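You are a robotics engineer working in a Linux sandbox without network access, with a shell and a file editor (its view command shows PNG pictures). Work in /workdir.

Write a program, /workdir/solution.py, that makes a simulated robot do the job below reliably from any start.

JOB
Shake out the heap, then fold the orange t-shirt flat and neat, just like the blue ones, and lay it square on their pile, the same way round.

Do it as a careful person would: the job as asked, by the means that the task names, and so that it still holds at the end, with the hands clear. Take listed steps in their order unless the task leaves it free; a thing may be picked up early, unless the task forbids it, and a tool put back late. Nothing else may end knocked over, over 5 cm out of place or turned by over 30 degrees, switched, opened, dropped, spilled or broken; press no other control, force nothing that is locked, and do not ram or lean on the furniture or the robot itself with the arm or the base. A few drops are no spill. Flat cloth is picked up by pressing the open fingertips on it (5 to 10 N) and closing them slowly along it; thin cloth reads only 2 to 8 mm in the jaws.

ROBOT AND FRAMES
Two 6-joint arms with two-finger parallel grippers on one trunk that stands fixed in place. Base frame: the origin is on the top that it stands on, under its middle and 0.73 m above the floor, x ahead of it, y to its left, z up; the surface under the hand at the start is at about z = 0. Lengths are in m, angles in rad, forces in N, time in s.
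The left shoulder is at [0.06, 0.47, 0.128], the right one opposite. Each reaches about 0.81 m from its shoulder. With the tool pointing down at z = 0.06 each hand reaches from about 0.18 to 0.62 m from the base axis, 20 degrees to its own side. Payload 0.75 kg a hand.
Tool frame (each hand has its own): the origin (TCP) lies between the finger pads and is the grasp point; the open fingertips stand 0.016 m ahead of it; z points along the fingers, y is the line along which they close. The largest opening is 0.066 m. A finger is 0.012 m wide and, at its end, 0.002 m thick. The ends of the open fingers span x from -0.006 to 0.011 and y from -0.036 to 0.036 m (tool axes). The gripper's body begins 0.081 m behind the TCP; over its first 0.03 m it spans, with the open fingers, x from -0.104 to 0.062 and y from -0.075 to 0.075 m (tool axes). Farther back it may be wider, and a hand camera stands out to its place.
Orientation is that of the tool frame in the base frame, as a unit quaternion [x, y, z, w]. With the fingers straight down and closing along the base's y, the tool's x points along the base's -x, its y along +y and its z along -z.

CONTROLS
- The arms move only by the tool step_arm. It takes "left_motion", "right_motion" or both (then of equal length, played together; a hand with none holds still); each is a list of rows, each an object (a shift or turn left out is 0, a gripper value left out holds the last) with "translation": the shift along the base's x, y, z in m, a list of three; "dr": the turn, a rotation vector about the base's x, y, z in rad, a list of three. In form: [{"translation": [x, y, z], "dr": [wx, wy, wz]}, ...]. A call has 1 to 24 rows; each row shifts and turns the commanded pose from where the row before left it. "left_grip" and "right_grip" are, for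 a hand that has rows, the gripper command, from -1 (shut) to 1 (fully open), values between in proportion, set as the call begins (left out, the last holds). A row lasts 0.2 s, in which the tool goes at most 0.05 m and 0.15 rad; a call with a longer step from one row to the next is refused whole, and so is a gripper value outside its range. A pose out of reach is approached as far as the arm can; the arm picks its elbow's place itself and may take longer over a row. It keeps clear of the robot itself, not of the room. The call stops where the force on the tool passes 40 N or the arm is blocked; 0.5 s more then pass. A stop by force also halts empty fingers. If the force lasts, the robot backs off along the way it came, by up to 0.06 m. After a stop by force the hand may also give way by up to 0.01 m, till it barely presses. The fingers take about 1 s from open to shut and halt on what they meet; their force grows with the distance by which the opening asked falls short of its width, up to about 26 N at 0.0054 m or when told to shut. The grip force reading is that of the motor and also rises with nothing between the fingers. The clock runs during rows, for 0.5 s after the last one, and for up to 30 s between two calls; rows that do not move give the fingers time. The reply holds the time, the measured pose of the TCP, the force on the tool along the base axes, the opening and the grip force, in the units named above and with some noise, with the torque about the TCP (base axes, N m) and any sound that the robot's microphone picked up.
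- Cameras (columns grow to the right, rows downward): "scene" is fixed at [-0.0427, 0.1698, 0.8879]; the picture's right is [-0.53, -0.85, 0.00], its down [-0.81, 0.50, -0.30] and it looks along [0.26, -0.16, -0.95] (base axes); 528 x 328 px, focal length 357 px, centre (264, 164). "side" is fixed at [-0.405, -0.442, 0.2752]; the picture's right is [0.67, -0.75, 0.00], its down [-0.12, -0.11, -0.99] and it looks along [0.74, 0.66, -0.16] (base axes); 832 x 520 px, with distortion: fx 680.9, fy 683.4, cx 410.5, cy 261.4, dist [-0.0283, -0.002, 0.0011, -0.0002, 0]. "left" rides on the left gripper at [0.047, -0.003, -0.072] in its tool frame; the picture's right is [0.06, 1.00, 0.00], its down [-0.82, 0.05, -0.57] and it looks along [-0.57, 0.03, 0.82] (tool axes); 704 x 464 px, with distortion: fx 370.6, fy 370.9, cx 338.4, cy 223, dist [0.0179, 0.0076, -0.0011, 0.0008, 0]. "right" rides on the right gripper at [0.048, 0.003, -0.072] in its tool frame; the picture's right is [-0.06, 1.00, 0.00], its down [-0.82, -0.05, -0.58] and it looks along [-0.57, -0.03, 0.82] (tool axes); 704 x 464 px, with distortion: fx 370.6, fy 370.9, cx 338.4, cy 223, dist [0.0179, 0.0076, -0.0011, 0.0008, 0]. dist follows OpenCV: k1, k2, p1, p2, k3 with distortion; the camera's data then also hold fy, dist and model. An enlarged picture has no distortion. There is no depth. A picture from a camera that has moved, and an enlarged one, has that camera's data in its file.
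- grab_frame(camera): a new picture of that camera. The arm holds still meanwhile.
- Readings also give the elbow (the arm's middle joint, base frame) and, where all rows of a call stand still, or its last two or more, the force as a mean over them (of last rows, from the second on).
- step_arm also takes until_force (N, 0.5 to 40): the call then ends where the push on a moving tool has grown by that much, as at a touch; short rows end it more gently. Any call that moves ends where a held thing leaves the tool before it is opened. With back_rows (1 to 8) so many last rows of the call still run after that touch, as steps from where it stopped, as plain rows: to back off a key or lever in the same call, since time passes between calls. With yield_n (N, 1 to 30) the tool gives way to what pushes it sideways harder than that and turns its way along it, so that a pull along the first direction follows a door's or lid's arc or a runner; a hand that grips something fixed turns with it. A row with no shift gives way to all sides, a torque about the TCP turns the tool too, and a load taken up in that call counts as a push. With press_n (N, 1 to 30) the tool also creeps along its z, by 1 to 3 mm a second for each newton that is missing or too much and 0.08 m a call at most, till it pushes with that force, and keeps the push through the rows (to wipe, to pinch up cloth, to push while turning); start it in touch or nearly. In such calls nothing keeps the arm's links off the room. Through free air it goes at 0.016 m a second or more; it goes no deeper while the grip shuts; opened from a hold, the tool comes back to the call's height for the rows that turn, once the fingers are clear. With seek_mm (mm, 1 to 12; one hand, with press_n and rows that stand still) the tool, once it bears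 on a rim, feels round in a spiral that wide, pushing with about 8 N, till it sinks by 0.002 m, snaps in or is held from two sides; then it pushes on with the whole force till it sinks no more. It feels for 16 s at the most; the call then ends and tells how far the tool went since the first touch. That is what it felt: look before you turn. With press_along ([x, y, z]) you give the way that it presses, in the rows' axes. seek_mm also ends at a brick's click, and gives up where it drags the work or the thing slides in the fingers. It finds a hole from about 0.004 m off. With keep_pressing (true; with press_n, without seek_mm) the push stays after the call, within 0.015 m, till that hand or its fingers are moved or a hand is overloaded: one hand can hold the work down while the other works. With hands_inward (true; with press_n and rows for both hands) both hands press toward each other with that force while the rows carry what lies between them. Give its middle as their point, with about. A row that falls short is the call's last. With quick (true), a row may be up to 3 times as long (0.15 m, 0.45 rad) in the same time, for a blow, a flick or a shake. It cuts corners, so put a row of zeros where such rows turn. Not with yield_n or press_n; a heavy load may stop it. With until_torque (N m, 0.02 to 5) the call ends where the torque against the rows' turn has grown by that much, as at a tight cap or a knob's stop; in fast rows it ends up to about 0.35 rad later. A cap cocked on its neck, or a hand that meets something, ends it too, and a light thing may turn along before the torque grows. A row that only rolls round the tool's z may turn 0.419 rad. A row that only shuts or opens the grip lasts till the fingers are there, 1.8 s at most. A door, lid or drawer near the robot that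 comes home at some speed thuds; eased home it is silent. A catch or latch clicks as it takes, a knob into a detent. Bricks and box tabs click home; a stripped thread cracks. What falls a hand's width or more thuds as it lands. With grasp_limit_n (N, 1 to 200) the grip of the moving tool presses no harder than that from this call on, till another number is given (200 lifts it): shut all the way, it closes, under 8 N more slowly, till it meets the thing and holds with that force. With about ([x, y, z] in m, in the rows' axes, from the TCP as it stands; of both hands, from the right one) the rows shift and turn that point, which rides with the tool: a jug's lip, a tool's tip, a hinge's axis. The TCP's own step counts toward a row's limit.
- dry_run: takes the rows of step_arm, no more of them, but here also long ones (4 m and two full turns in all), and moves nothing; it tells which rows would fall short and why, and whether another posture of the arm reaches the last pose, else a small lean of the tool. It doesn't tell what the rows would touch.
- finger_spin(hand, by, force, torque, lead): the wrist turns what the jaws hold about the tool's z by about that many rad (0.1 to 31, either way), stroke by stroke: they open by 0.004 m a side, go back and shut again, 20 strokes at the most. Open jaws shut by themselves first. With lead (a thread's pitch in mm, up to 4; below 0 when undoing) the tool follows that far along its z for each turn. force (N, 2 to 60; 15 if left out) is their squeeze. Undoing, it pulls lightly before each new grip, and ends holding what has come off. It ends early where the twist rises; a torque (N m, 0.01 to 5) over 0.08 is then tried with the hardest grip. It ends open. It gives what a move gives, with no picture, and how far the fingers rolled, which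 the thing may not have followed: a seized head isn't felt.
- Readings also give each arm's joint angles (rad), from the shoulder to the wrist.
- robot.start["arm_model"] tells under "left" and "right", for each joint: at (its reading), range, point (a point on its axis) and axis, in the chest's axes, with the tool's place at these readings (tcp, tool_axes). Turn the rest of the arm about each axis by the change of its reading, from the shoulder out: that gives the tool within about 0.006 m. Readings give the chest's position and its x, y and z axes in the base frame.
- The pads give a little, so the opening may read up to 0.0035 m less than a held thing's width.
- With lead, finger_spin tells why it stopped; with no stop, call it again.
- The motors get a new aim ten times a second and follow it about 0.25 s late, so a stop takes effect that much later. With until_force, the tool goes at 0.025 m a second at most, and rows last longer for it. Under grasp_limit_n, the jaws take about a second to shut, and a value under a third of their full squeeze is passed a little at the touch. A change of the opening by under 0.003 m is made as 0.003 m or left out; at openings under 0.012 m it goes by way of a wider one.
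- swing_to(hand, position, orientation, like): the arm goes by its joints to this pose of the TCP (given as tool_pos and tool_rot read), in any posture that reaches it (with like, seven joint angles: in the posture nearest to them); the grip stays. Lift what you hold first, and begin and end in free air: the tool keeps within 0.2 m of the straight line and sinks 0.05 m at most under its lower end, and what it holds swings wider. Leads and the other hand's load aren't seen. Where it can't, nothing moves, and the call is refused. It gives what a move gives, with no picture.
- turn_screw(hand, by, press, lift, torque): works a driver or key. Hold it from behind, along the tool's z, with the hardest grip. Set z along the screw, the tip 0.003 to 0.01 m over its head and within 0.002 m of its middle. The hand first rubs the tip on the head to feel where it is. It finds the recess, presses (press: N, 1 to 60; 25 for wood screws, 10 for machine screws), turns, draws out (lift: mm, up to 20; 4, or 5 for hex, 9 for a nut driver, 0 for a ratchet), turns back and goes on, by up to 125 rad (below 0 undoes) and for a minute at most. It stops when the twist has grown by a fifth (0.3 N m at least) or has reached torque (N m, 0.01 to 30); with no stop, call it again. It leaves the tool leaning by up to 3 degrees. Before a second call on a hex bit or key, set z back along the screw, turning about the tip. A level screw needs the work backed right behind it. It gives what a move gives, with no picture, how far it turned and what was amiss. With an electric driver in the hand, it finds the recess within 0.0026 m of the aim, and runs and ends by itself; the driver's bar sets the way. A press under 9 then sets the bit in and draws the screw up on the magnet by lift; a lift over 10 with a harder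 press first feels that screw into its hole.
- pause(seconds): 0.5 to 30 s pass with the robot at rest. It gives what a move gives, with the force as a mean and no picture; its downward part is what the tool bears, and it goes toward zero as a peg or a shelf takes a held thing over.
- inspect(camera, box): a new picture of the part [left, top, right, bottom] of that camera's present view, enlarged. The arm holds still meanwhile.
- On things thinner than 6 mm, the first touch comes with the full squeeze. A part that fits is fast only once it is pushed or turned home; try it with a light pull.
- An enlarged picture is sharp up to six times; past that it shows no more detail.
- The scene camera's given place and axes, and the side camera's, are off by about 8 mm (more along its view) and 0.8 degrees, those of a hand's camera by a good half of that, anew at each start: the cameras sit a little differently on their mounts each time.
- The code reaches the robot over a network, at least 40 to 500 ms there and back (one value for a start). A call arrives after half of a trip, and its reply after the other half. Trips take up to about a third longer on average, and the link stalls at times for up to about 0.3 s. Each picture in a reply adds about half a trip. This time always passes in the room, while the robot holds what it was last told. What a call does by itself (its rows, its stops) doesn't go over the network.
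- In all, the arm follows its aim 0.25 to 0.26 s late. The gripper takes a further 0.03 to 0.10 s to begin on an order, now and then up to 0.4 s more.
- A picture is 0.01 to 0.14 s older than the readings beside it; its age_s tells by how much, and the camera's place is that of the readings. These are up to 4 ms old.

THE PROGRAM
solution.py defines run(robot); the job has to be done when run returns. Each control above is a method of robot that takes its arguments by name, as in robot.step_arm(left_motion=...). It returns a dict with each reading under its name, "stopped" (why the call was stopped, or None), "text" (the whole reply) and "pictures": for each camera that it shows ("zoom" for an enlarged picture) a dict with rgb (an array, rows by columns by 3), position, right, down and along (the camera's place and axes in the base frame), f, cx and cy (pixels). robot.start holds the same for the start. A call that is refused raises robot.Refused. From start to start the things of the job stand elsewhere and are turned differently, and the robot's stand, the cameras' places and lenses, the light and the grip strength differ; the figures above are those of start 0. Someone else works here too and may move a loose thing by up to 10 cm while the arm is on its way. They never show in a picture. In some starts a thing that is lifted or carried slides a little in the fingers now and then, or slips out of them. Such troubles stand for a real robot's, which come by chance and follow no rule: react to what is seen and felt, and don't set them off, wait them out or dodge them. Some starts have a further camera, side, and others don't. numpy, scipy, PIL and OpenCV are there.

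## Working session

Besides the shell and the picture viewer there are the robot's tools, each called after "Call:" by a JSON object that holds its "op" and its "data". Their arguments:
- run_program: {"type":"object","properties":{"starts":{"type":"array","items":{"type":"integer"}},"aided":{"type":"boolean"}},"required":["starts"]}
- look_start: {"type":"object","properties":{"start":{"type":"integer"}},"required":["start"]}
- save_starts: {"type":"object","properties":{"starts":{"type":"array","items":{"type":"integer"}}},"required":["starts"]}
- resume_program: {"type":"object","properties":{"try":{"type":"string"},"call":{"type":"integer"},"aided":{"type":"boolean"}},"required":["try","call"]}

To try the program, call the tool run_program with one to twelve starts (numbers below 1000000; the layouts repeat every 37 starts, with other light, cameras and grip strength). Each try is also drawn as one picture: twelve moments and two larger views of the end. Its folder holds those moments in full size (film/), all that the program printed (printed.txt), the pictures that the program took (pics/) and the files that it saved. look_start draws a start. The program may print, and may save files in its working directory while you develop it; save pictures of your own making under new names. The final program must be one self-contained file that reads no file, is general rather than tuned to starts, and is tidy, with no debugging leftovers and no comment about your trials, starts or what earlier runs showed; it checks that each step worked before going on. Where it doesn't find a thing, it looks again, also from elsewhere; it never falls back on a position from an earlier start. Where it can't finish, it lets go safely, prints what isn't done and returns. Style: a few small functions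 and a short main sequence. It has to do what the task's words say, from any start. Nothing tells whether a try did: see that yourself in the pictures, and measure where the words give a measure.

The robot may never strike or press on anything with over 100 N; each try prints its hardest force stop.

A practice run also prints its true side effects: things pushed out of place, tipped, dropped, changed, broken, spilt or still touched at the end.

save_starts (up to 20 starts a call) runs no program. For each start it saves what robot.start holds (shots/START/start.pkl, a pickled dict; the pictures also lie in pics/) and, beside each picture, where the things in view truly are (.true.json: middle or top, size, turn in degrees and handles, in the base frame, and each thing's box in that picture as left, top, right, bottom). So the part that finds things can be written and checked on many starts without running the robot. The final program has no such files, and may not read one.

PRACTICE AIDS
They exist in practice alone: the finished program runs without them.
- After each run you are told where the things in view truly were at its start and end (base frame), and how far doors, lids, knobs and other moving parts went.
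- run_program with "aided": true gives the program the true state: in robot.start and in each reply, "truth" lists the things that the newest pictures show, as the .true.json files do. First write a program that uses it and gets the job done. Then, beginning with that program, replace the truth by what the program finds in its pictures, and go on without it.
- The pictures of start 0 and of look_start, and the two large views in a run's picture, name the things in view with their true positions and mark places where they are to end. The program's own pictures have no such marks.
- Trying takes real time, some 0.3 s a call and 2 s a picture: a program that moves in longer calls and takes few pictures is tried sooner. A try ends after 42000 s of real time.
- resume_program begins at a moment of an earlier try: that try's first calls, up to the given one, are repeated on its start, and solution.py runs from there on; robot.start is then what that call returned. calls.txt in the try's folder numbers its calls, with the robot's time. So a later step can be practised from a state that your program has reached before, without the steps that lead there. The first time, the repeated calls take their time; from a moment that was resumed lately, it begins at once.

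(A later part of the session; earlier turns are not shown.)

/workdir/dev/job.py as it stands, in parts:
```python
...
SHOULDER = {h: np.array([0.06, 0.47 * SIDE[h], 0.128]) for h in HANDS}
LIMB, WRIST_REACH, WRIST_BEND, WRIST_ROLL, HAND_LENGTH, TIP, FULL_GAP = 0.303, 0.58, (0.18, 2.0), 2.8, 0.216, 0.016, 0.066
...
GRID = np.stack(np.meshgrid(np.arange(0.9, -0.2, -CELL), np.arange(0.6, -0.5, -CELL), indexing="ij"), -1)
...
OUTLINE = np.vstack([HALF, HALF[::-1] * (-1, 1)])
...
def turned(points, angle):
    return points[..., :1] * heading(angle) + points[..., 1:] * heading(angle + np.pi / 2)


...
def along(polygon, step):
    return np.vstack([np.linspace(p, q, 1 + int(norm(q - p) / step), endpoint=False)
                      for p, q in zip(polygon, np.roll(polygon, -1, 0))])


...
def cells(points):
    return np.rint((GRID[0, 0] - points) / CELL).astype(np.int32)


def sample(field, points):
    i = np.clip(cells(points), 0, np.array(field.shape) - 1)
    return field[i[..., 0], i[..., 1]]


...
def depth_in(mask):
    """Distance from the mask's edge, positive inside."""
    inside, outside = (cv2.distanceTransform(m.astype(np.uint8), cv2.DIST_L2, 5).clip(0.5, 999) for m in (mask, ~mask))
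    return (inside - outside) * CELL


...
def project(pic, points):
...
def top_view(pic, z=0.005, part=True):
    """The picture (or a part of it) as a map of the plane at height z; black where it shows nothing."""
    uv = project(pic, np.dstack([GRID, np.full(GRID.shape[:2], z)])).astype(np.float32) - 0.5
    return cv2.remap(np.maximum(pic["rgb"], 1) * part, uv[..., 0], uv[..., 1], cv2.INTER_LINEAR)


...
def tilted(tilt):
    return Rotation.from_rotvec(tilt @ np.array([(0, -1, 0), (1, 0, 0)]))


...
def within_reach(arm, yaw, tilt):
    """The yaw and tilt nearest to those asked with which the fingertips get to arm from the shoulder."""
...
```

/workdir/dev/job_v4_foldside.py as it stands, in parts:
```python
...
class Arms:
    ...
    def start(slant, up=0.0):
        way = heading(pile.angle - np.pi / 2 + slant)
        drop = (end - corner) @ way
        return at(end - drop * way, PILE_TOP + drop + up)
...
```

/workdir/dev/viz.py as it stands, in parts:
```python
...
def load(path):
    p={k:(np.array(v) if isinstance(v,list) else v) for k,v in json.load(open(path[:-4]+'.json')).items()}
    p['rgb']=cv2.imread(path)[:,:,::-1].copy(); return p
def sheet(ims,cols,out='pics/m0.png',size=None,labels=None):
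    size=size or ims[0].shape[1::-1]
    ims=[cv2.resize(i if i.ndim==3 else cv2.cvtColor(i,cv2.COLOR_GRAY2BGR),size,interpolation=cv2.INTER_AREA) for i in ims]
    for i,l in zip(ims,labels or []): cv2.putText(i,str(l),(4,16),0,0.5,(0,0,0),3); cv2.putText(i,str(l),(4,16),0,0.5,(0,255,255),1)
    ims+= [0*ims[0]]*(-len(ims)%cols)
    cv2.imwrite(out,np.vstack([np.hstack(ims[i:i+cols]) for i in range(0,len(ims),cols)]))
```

View /workdir/pics/m0.png

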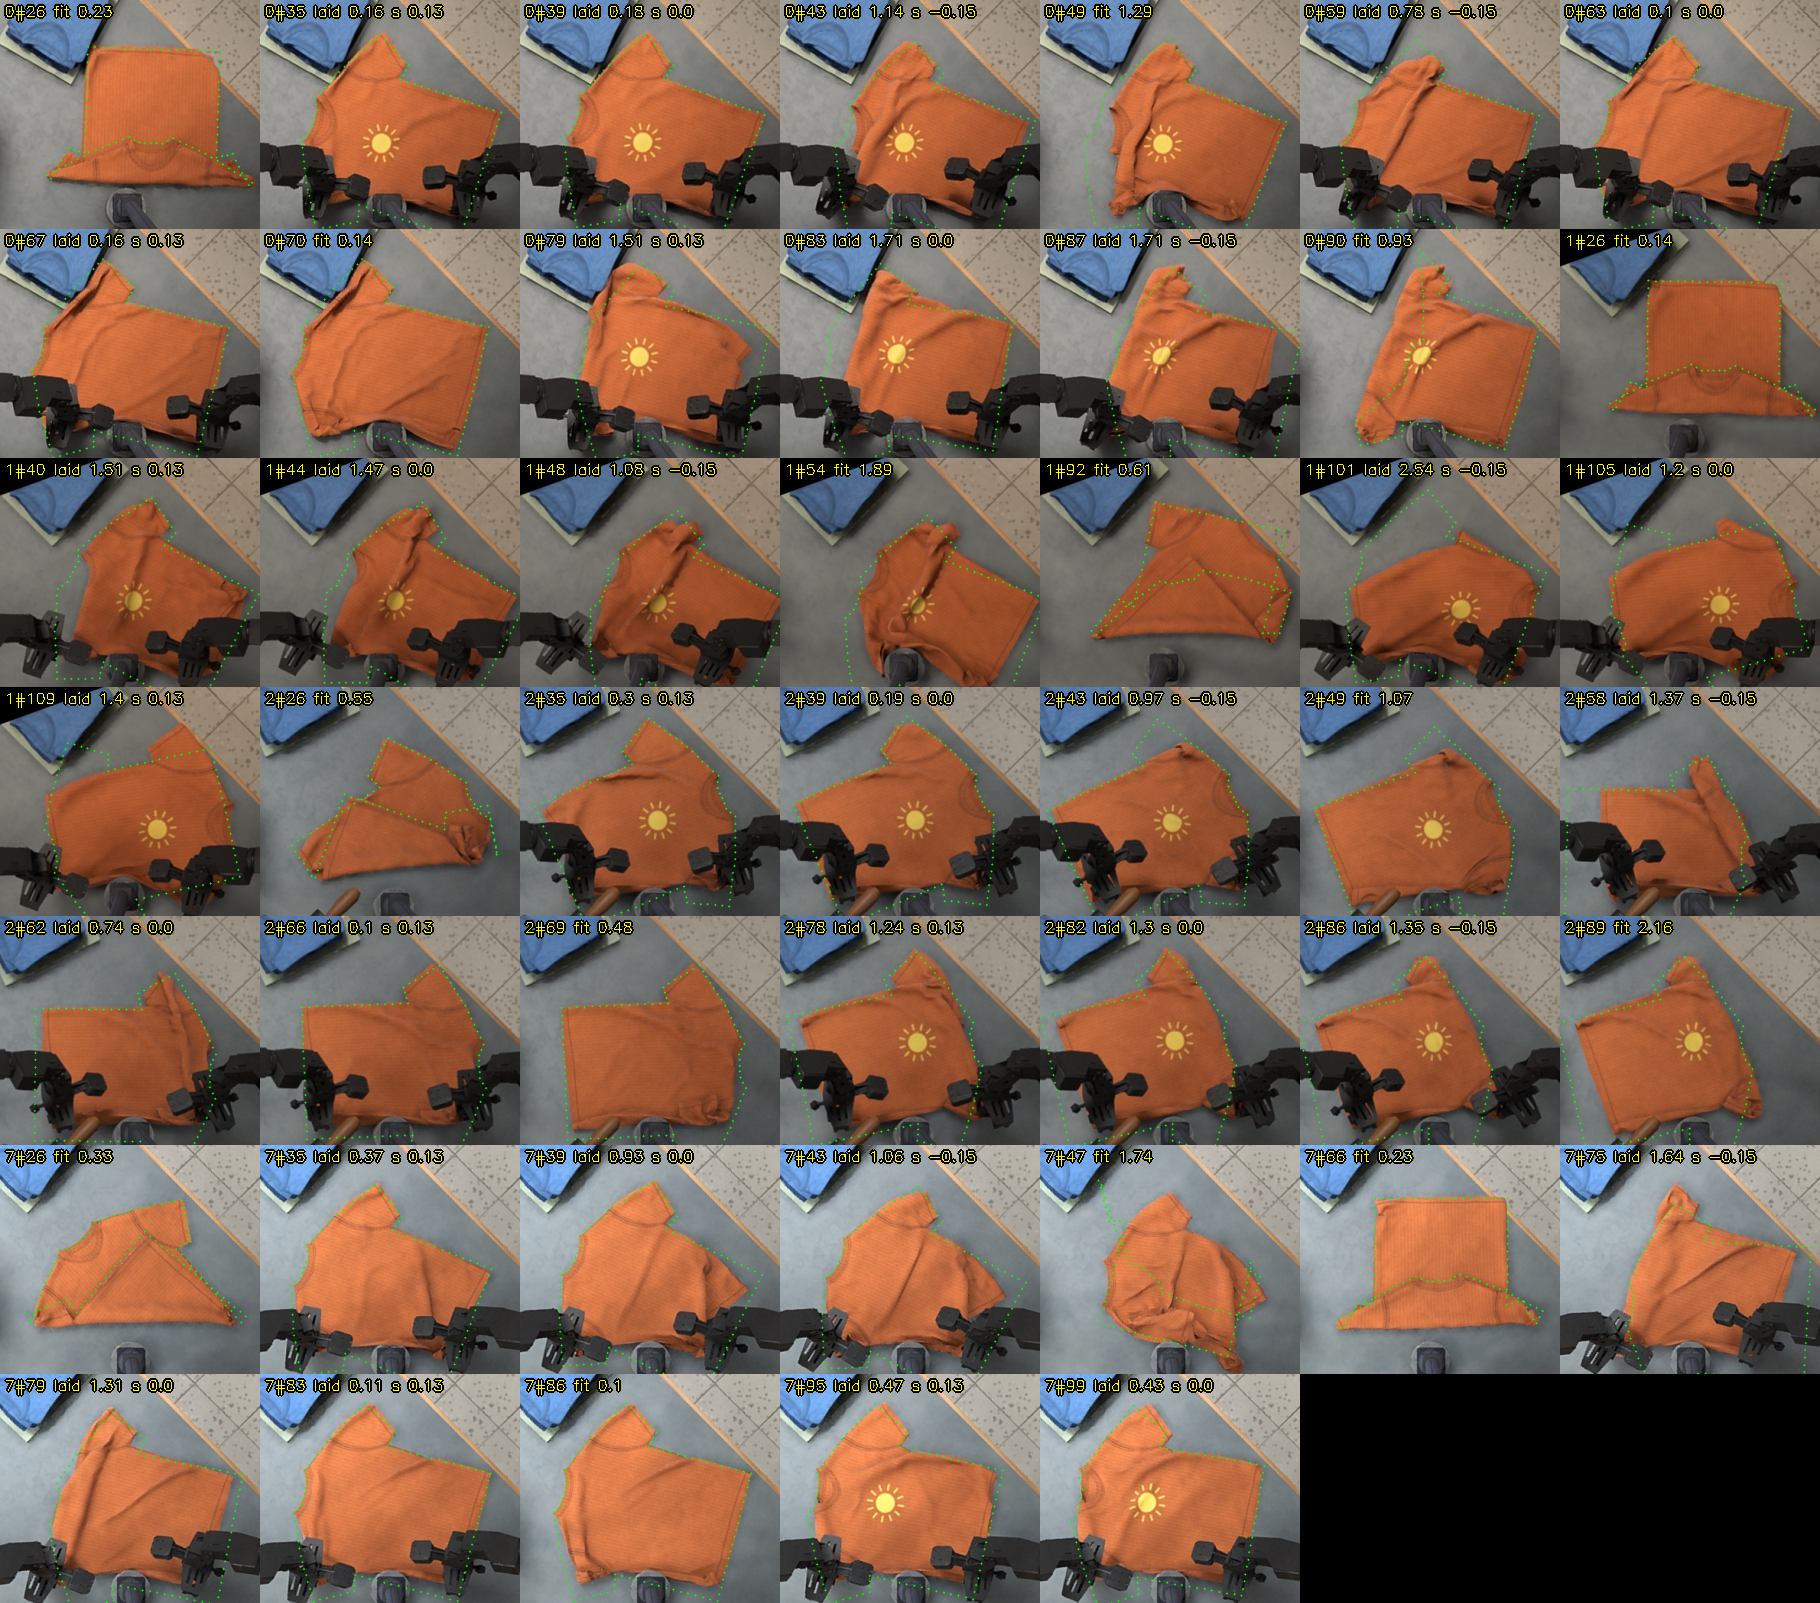

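```bash
cd /workdir && python3 dev/fits.py '040_start5,040_start10,040_start15,040_start22' 250 7; grep -A0 -h "stretch" -B2 runs/040_start{7,8,3}/log.txt | grep step_arm | cut -c1-220; grep -h "^5[0-4] " runs/040_start0/log.txt | cut -c1-420
```

```text
44 step_arm left=1 right=1 w=1633 t=94.7 L[0.0328, 0.2125, 0.0446] F[2.6, -15.3, -1.2] q=-0.8 n=8 g=0.0031 R[0.0236, -0.1645, 0.0442] F[2.8, 15.9, -0.1] q=-0.0 n=32 g=0.0034
44 step_arm left=1 right=1 w=1592 t=93.8 L[0.021, 0.1915, 0.0434] F[2.4, -16.2, 0.4] q=-0.8 n=31 g=0.0023 R[0.025, -0.1598, 0.0446] F[1.8, 16.5, -0.8] q=-0.0 n=32 g=0.003
45 step_arm left=1 right=1 w=1604 t=94.5 L[0.022, 0.199, 0.0446] F[2.7, -19.5, 1.1] q=-0.8 n=31 g=0.0024 R[0.0257, -0.167, 0.0471] F[2.7, 20.4, 0.1] q=-0.0 n=33 g=0.003
46 step_arm left=1 right=1 w=1619 t=95.3 L[0.0218, 0.1876, 0.0449] F[0.5, 4.7, -0.6] q=-0.8 n=32 g=0.0023 R[0.0262, -0.1556, 0.0486] F[-0.8, -5.7, -0.6] q=-0.0 n=33 g=0.003
44 step_arm left=1 right=1 w=1701 t=93.5 L[0.0219, 0.1929, 0.0422] F[0.3, -11.6, -2.5] q=-0.0 n=33 g=0.0023 R[0.0032, -0.18, 0.0409] F[1.9, 12.6, -2.2] q=-0.8 n=33 g=0.0021
45 step_arm left=1 right=1 w=1716 t=94.3 L[0.0234, 0.2007, 0.0441] F[1.6, -13.2, -1.4] q=-0.0 n=32 g=0.0023 R[0.0022, -0.1885, 0.0422] F[2.9, 13.4, -2.4] q=-0.8 n=33 g=0.0021
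46 step_arm left=1 right=1 w=1731 t=95.2 L[0.0222, 0.1868, 0.047] F[0.1, 7.8, 0.4] q=-0.0 n=33 g=0.0023 R[0.003, -0.1757, 0.0449] F[-0.9, -8.2, -0.2] q=-0.8 n=33 g=0.0021
50 step_arm right=11 left=11 right_grip=0.09 left_grip=0.09 quick=True w=1885 t=114.9 L[0.41, 0.0032, 0.0914] F[-1.0, 2.9, 2.8] q=-1.3 n=0 g=0.0344 R[0.2175, -0.2883, 0.0941] F[0.8, 0.0, 4.7] q=-0.1 n=0 g=0.035
51 grab_frame camera=right w=1890
52 grab_frame camera=left w=1898
53 step_arm right=16 left=16 press_n=6 w=1937 t=119.6 L[0.4181, -0.0142, 0.0218] F[10.9, -15.0, 5.5] q=-0.0 n=0 g=0.0344 R[0.2148, -0.2918, 0.019] F[-2.7, -3.1, 5.6] q=-0.1 n=0 g=0.0347 !! stopped in row 12 (right hand): the force on the tool passed its limit at 73 N (the readings are from after the stop); the commanded pose is now the measured one
54 step_arm right=8 left=8 press_n=6 w=1967 t=122.1 L[0.4119, -0.0116, 0.0226] F[2.3, -1.4, 3.9] q=-0.0 n=0 g=0.0344 R[0.216, -0.2933, 0.0192] F[-0.4, 0.5, 10.5] q=-0.1 n=0 g=0.035
```

View /workdir/pics/m0.png

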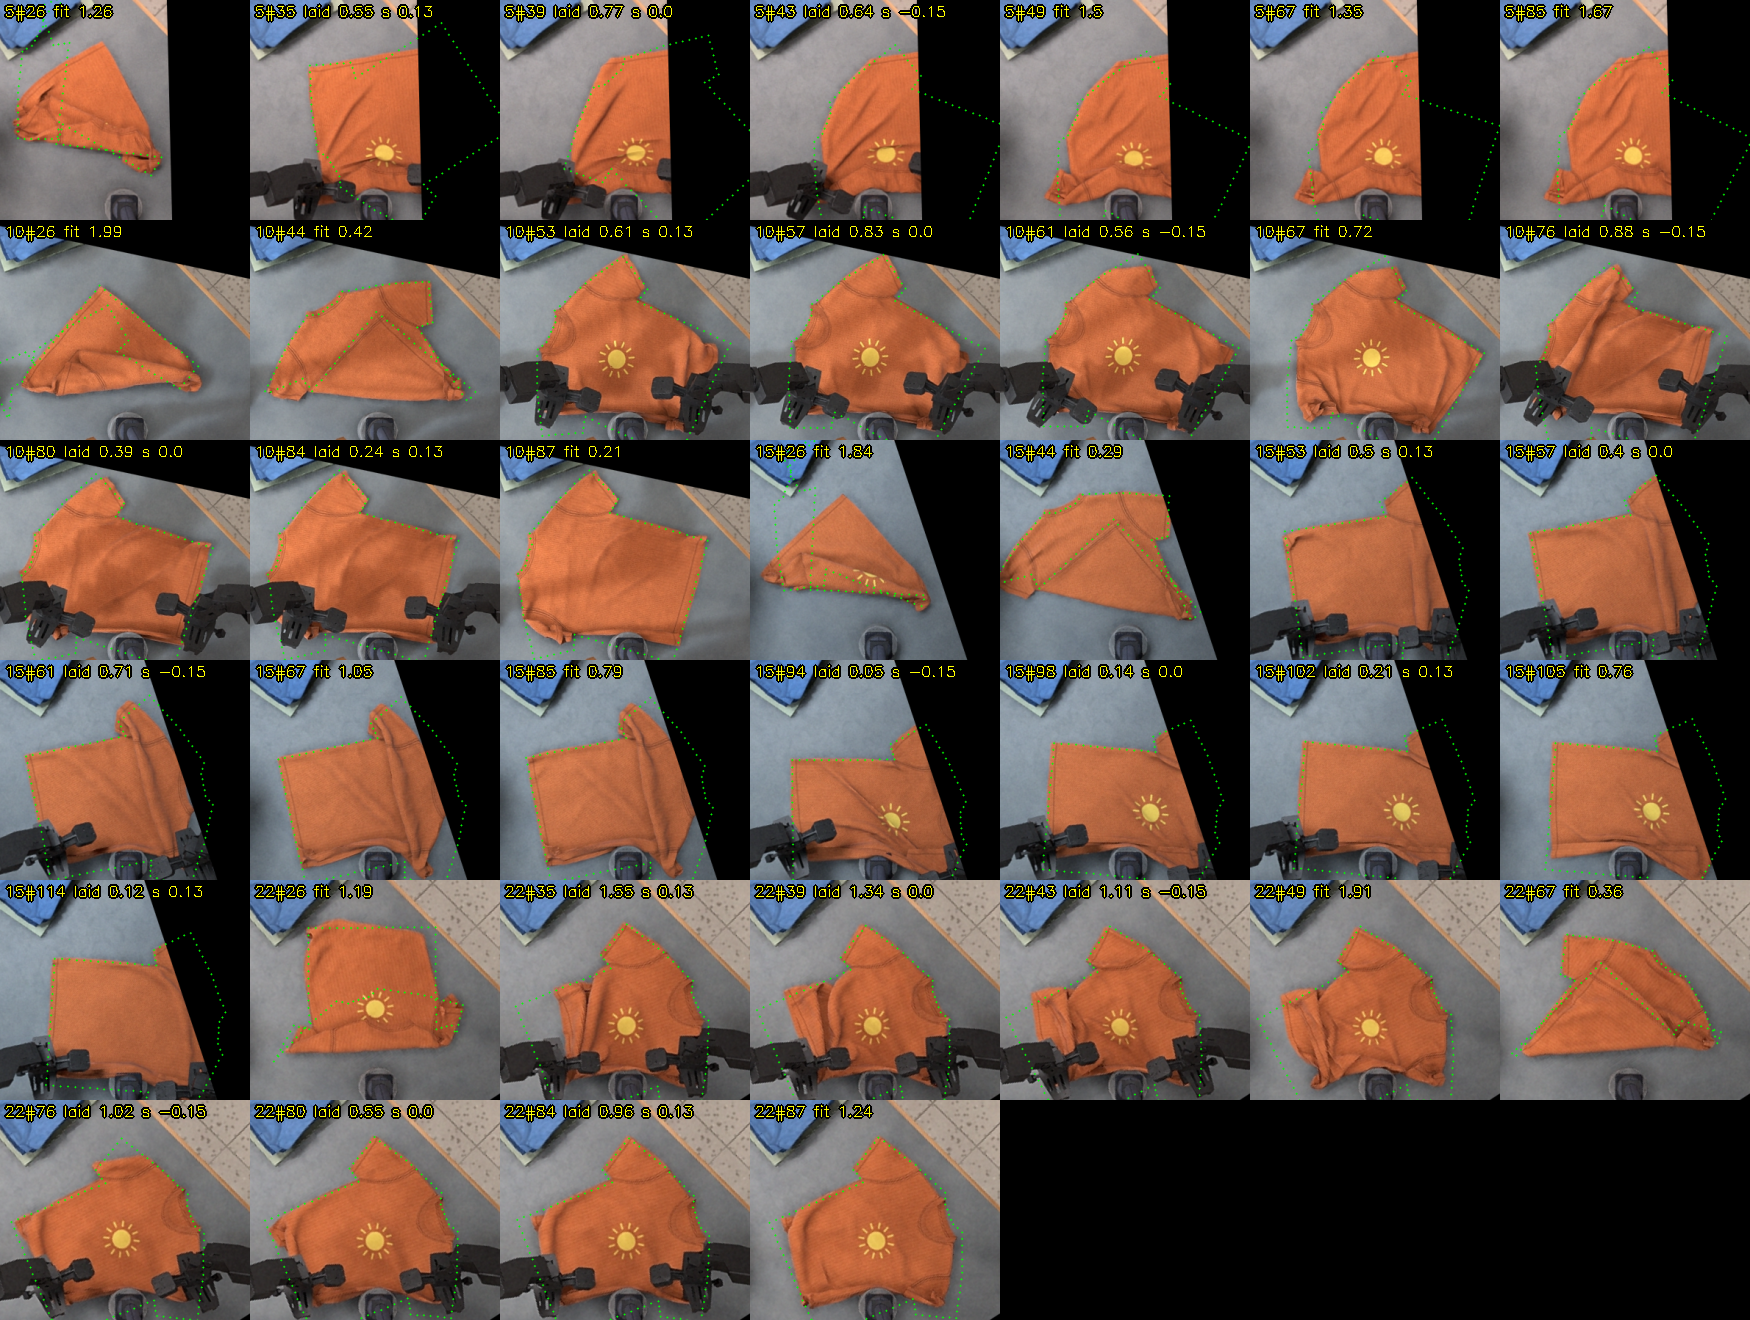

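```bash
cd /workdir && cat > /tmp/cov.py <<'E'
import sys,pickle,glob; sys.path.insert(0,'/workdir/dev')
from job import *
import viz
ims=[];L=[]
for d in sorted(glob.glob('/workdir/shots/*'),key=lambda s:int(s.split('/')[-1])):
    s=pickle.load(open(d+'/start.pkl','rb')); v=top_view(s['pictures']['scene']); seen=depth_in(v.any(2))
    P={'shR':(0.22,-0.25),'slR':(0.45,-0.1),'nearR':(0.05,-0.25),'strip':(0.3,-0.37),'L':(0.3,0.3),'far':(0.48,0.05)}
    r={k:round(float(sample(seen,np.array(p))),2) for k,p in P.items()}
    print(d.split('/')[-1],s['pictures']['scene']['position'].round(2),{k:x for k,x in r.items() if x<0.01})
E
python3 /tmp/cov.py
```

```text
0 [-0.04  0.17  0.89] {}
1 [ 0.02 -0.08  0.92] {}
2 [-0.08  0.15  0.86] {}
3 [-0.    0.04  0.9 ] {}
4 [0.17 0.09 0.93] {'L': -0.09}
5 [0.14 0.12 0.94] {'shR': -0.13, 'nearR': -0.12, 'strip': -0.25}
6 [0.   0.12 0.9 ] {}
7 [0.09 0.05 0.9 ] {}
8 [0.06 0.04 0.91] {}
9 [-0.06 -0.1   0.92] {}
10 [0.03 0.16 0.87] {'slR': 0.0, 'far': 0.0}
11 [0.11 0.03 0.88] {'shR': -0.1, 'nearR': -0.11, 'strip': -0.21}
12 [ 0.01 -0.05  0.91] {}
13 [0.02 0.15 0.87] {}
14 [0.17 0.02 0.94] {'shR': -0.1, 'nearR': -0.07, 'strip': -0.23}
15 [0.2  0.02 0.94] {'shR': -0.08, 'slR': -0.01, 'nearR': -0.03, 'strip': -0.22}
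16 [-0.04  0.1   0.89] {}
17 [-0.05  0.02  0.92] {}
18 [0.13 0.06 0.9 ] {'shR': -0.15, 'slR': -0.03, 'nearR': -0.13, 'strip': -0.28}
19 [-0.03  0.25  0.86] {}
20 [0.09 0.16 0.91] {}
21 [0.1  0.11 0.92] {}
22 [0.09 0.11 0.93] {}
23 [0.05 0.2  0.91] {}
24 [ 0.04 -0.21  0.91] {'nearR': -0.03, 'strip': -0.02}
25 [0.14 0.09 0.93] {'L': -0.07}
26 [-0.06  0.11  1.25] {}
27 [-0.08  0.12  1.25] {}
28 [0.11 0.1  0.93] {}
29 [0.08 0.37 0.84] {'L': -0.01}
30 [ 0.08 -0.1   0.95] {'nearR': -0.01}
31 [0.1  0.18 1.05] {}
32 [-0.03  0.28  0.9 ] {}
33 [0.09 0.13 0.9 ] {}
34 [ 0.17 -0.01  0.9 ] {'shR': -0.08, 'nearR': -0.04, 'strip': -0.22}
35 [0.04 0.16 0.87] {}
36 [0.26 0.06 0.96] {'shR': -0.02, 'slR': -0.05, 'strip': -0.16}
37 [-0.04 -0.03  0.91] {}
38 [ 0.09 -0.15  0.89] {'strip': -0.06}
39 [ 0.04 -0.03  0.89] {'nearR': -0.05}
```

```bash
cd /workdir && cat > /tmp/cov2.py <<'E'
import sys,pickle,glob; sys.path.insert(0,'/workdir/dev')
from job import *
import viz
ims=[];L=[]
for n in (4,5,10,11,14,15,18,24,25,34,36,38):
    s=pickle.load(open(f'/workdir/shots/{n}/start.pkl','rb')); v=top_view(s['pictures']['scene'])[:,:,::-1].copy()
    for q in cells(turned(along(OUTLINE,0.02),0.1)+(0.21,0.0)): cv2.circle(v,(int(q[1]),int(q[0])),2,(0,255,0),-1)
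    ims.append(v[100:500,60:520]);L.append(n)
viz.sheet(ims,6,'/workdir/pics/m0.png',size=(260,226),labels=L)
E
python3 /tmp/cov2.py
```

```text
(no output)
```

View /workdir/pics/m0.png

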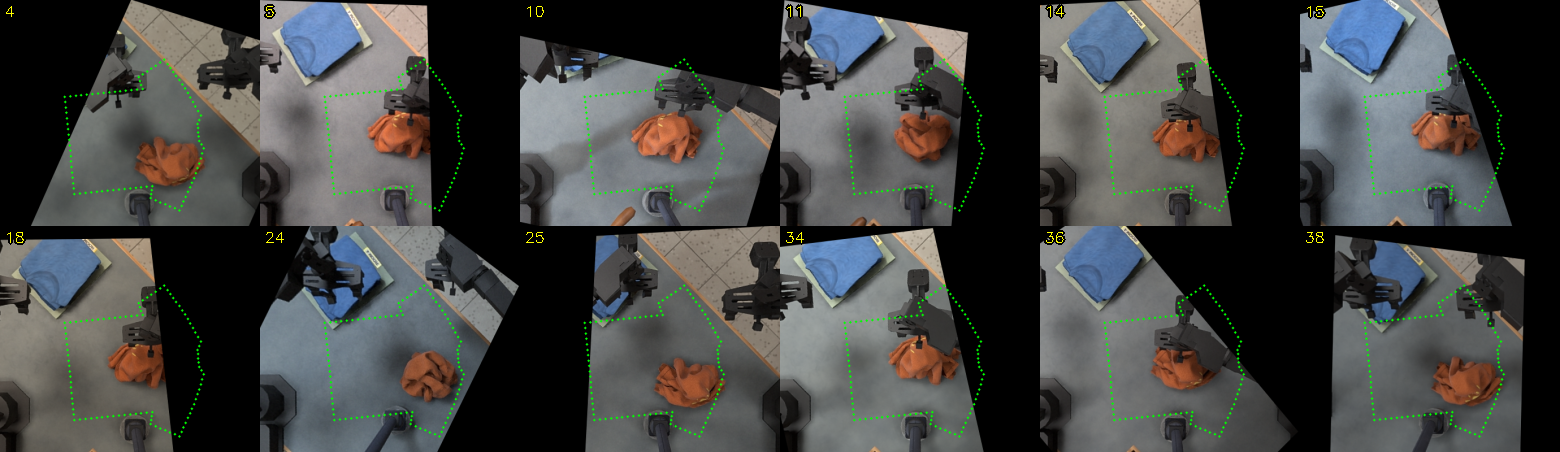

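```bash
cd /workdir && for s in 4 23 13 19 6 9; do echo == $s; grep -E "^(laid|fit|flap)" runs/031_start$s/log.txt | grep -B1 -A3 -m2 "^flap" | cut -c1-110 | head -4; done; grep -hE "^(way|hem|packet)" runs/03[789]*/log.txt | cut -c1-250; python3 - <<'E'
import cv2,glob,numpy as np
f=[g for n in (0,3,9,16,22,5,11) for g in glob.glob(f'/workdir/shots/{n}/pics/*side.png')][:3]+['/workdir/start0/pics/000_right.png']
ims=[cv2.resize(cv2.imread(g),(560,350)) for g in f]; print(f)
cv2.imwrite('/workdir/pics/m0.png',np.vstack([np.hstack(ims[:2]),np.hstack(ims[-2:])]))
E
```

```text
== 4
laid [0.198, -0.007, 0.233, 3.209, 0.984] 0.33 short 0.003 print False squeeze 1
flap left [-0.13   0.225  0.102  0.058]
flap right [-0.219 -0.121  0.102 -0.017]
fit [0.198, -0.004, 0.207, 3.143, 0.097] 0.14 area 0.13
== 23
laid [0.213, 0.012, 0.144, 3.261, 1.042] 0.33 short 0.006 print False squeeze 0.9916775526068569
flap left [-0.151  0.201  0.102  0.058]
flap right [-0.229 -0.144  0.102 -0.017]
fit [0.213, 0.011, 0.138, 3.148, 0.103] 0.2 area 0.14
== 13
laid [0.211, 0.01, 3.037, 0.055, 1.018] 0.51 short 0.003 print False squeeze 0.9822178134138767
flap right [-0.148  0.215  0.102  0.058]
flap left [-0.217 -0.125  0.102 -0.017]
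fit [0.21, 0.007, 3.046, -0.003, 0.122] 0.45 area 0.153
== 19
laid [0.192, 0.009, 0.288, 3.055, 1.007] 0.7 short 0.007 print False squeeze 0.9959635513550583
flap left [-0.118  0.218  0.102  0.058]
flap right [-0.219 -0.122  0.102 -0.017]
fit [0.19, 0.008, 0.274, 3.216, 0.08] 0.75 area 0.124
== 6
laid [0.182, -0.008, 0.305, 3.075, 1.014] 0.26 short 0.007 print False squeeze 1
flap left [-0.1    0.233  0.102  0.058]
flap right [-0.212 -0.104  0.102 -0.017]
fit [0.183, -0.01, 0.302, 3.145, 0.096] 0.26 area 0.133
== 9
laid [0.143, 0.013, 0.069, 3.202, 0.964] 0.55 short 0.011 print False squeeze 0.8220533539459437
flap left [-0.113  0.136  0.102  0.058]
flap right [-0.139 -0.153  0.102 -0.017]
fit [0.145, 0.011, 0.077, 3.26, 0.078] 0.74 area 0.135
hem Site(middle=array([ 0.2097, -0.1246]), angle=np.float64(0.01257795378384912), hem_hand='left') [0.211 0.481] {'right': array([-0.0755,  0.2076]), 'left': array([0.0768, 0.2196])}
way [ 0.014 -0.402]
packet Site(middle=array([ 0.2208, -0.1084]), angle=np.float64(1.7203560747281135), hem_hand='left') [0.217 0.251]
packet Site(middle=array([ 0.2209, -0.1085]), angle=np.float64(1.7224017985642148), hem_hand='left') [0.217 0.251]
['/workdir/shots/0/pics/000_side.png', '/workdir/shots/3/pics/000_side.png', '/workdir/shots/9/pics/000_side.png', '/workdir/start0/pics/000_right.png']
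```

View /workdir/pics/m0.png

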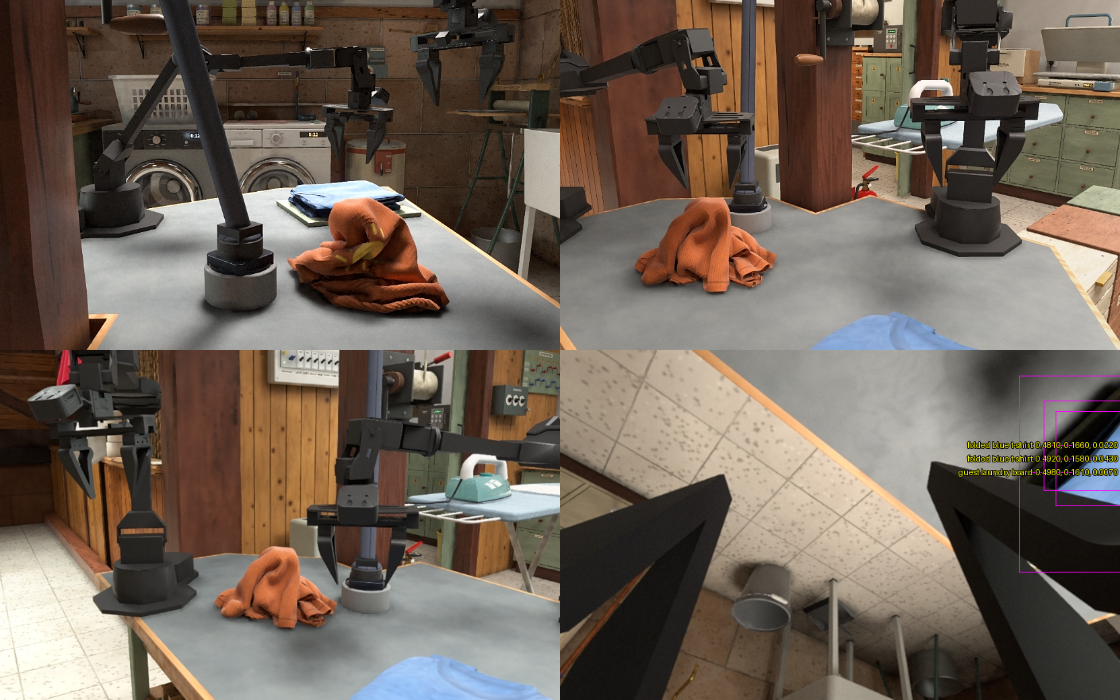

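```bash
cd /workdir && cat > /tmp/sv.py <<'E'
import sys; sys.path.insert(0,'/workdir/dev')
from job import *
import job
P=GRID[::5,::5].reshape(-1,2); P=P[(P[:,0]>0.03)&(P[:,0]<0.5)&(P[:,1]>-0.33)&(P[:,1]<0.05)&(P[:,0]-P[:,1]<0.62)]; W=np.where(P[:,1]<-0.08,1,0.35); P3=np.c_[P,0*P[:,0]]
def cover(p):
    x,y,z,yaw,tx,ty=p; yaw,tx,ty=within_reach(np.array([x,y,z])-SHOULDER['right'],yaw,(tx,ty))
    R=tilted(np.array([tx,ty]))*Rotation.from_rotvec([0,0,yaw])*Rotation.from_quat([0,1,0,0]); tcp=np.array([x,y,z])-R.apply([0,0,TIP])
    pic=dict(position=tcp+R.apply([.048,.003,-.072]),right=R.apply([-.06,1,0]),down=R.apply([-.82,-.05,-.58]),along=R.apply([-.57,-.03,.82]),f=370,cx=338,cy=223)
    u,v=project(pic,np.array([x,y,z])); c,r=project(pic,P3).T
    ok=(c>15)&(c<690)&(r>15)&(r<450)&((r<v-0.11*370)|(abs(c-u)<0.27*370+0.3*np.maximum(r-v,0)))
    ob=norm(P-pic['position'][:2],axis=1)/pic['position'][2]
    return (ok*W*np.clip(1.7-ob,0,1)).sum()/W.sum(),(x,y,z,yaw,tx,ty),ok
rng=np.random.default_rng(0); S=rng.uniform([0.15,-0.35,0.3,-1.5,-.5,-.5],[0.4,0,0.45,3,.5,.5],(2500,6)); C=np.array([cover(s)[0] for s in S])
for i in np.argsort(-C)[:6]:
    s,c=S[i],C[i]
    for k in range(250):
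        t=s+rng.normal(size=6)*[.01,.01,.01,.08,.04,.04]; d=cover(t)[0]
        if d>c: s,c=t,d
    print(round(c,3),np.round(cover(s)[1],2), round(cover(s)[2][W==1].mean(),2))
E
python3 /tmp/sv.py
```

```text
1.0 [ 0.31 -0.25  0.53  3.51  0.6   0.53] 1.0
0.995 [ 0.22 -0.31  0.47  3.23  0.89  0.33] 1.0
1.0 [ 0.3  -0.29  0.54  3.16  0.75  0.29] 1.0
1.0 [ 0.27 -0.28  0.55  3.49  0.66  0.53] 1.0
0.996 [ 0.23 -0.38  0.53  3.02  0.61  0.32] 1.0
1.0 [ 0.3  -0.31  0.54  3.22  0.75  0.32] 1.0
```

```bash
cd /workdir && sed -i '/^rng=/,$d' /tmp/sv.py && cat >> /tmp/sv.py <<'E'
for s in [(0.36,-0.33,0.48,3.0,0.75,0.3),(0.36,-0.31,0.48,3.0,0.7,0.3),(0.34,-0.3,0.5,3.0,0.75,0.3),(0.38,-0.3,0.47,2.9,0.75,0.3),(0.35,-0.3,0.48,2.8,0.75,0.3),(0.35,-0.3,0.48,3.14,0.75,0.3)]:
    c,p,ok=cover(s); print(s,round(c,3),np.round(p,2),ok[W==1].mean().round(3),ok.mean().round(3))
E
python3 /tmp/sv.py
```

```text
(0.36, -0.33, 0.48, 3.0, 0.75, 0.3) 0.924 [ 0.36 -0.33  0.48  3.    0.75  0.3 ] 0.914 0.943
(0.36, -0.31, 0.48, 3.0, 0.7, 0.3) 0.973 [ 0.36 -0.31  0.48  3.    0.7   0.3 ] 0.97 0.982
(0.34, -0.3, 0.5, 3.0, 0.75, 0.3) 0.953 [ 0.34 -0.3   0.5   3.    0.75  0.3 ] 0.943 0.965
(0.38, -0.3, 0.47, 2.9, 0.75, 0.3) 0.765 [ 0.38 -0.3   0.47  2.9   0.75  0.3 ] 0.732 0.808
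(0.35, -0.3, 0.48, 2.8, 0.75, 0.3) 0.717 [ 0.35 -0.3   0.48  2.8   0.75  0.3 ] 0.656 0.791
(0.35, -0.3, 0.48, 3.14, 0.75, 0.3) 0.933 [ 0.35 -0.3   0.48  3.14  0.75  0.3 ] 0.919 0.95
```

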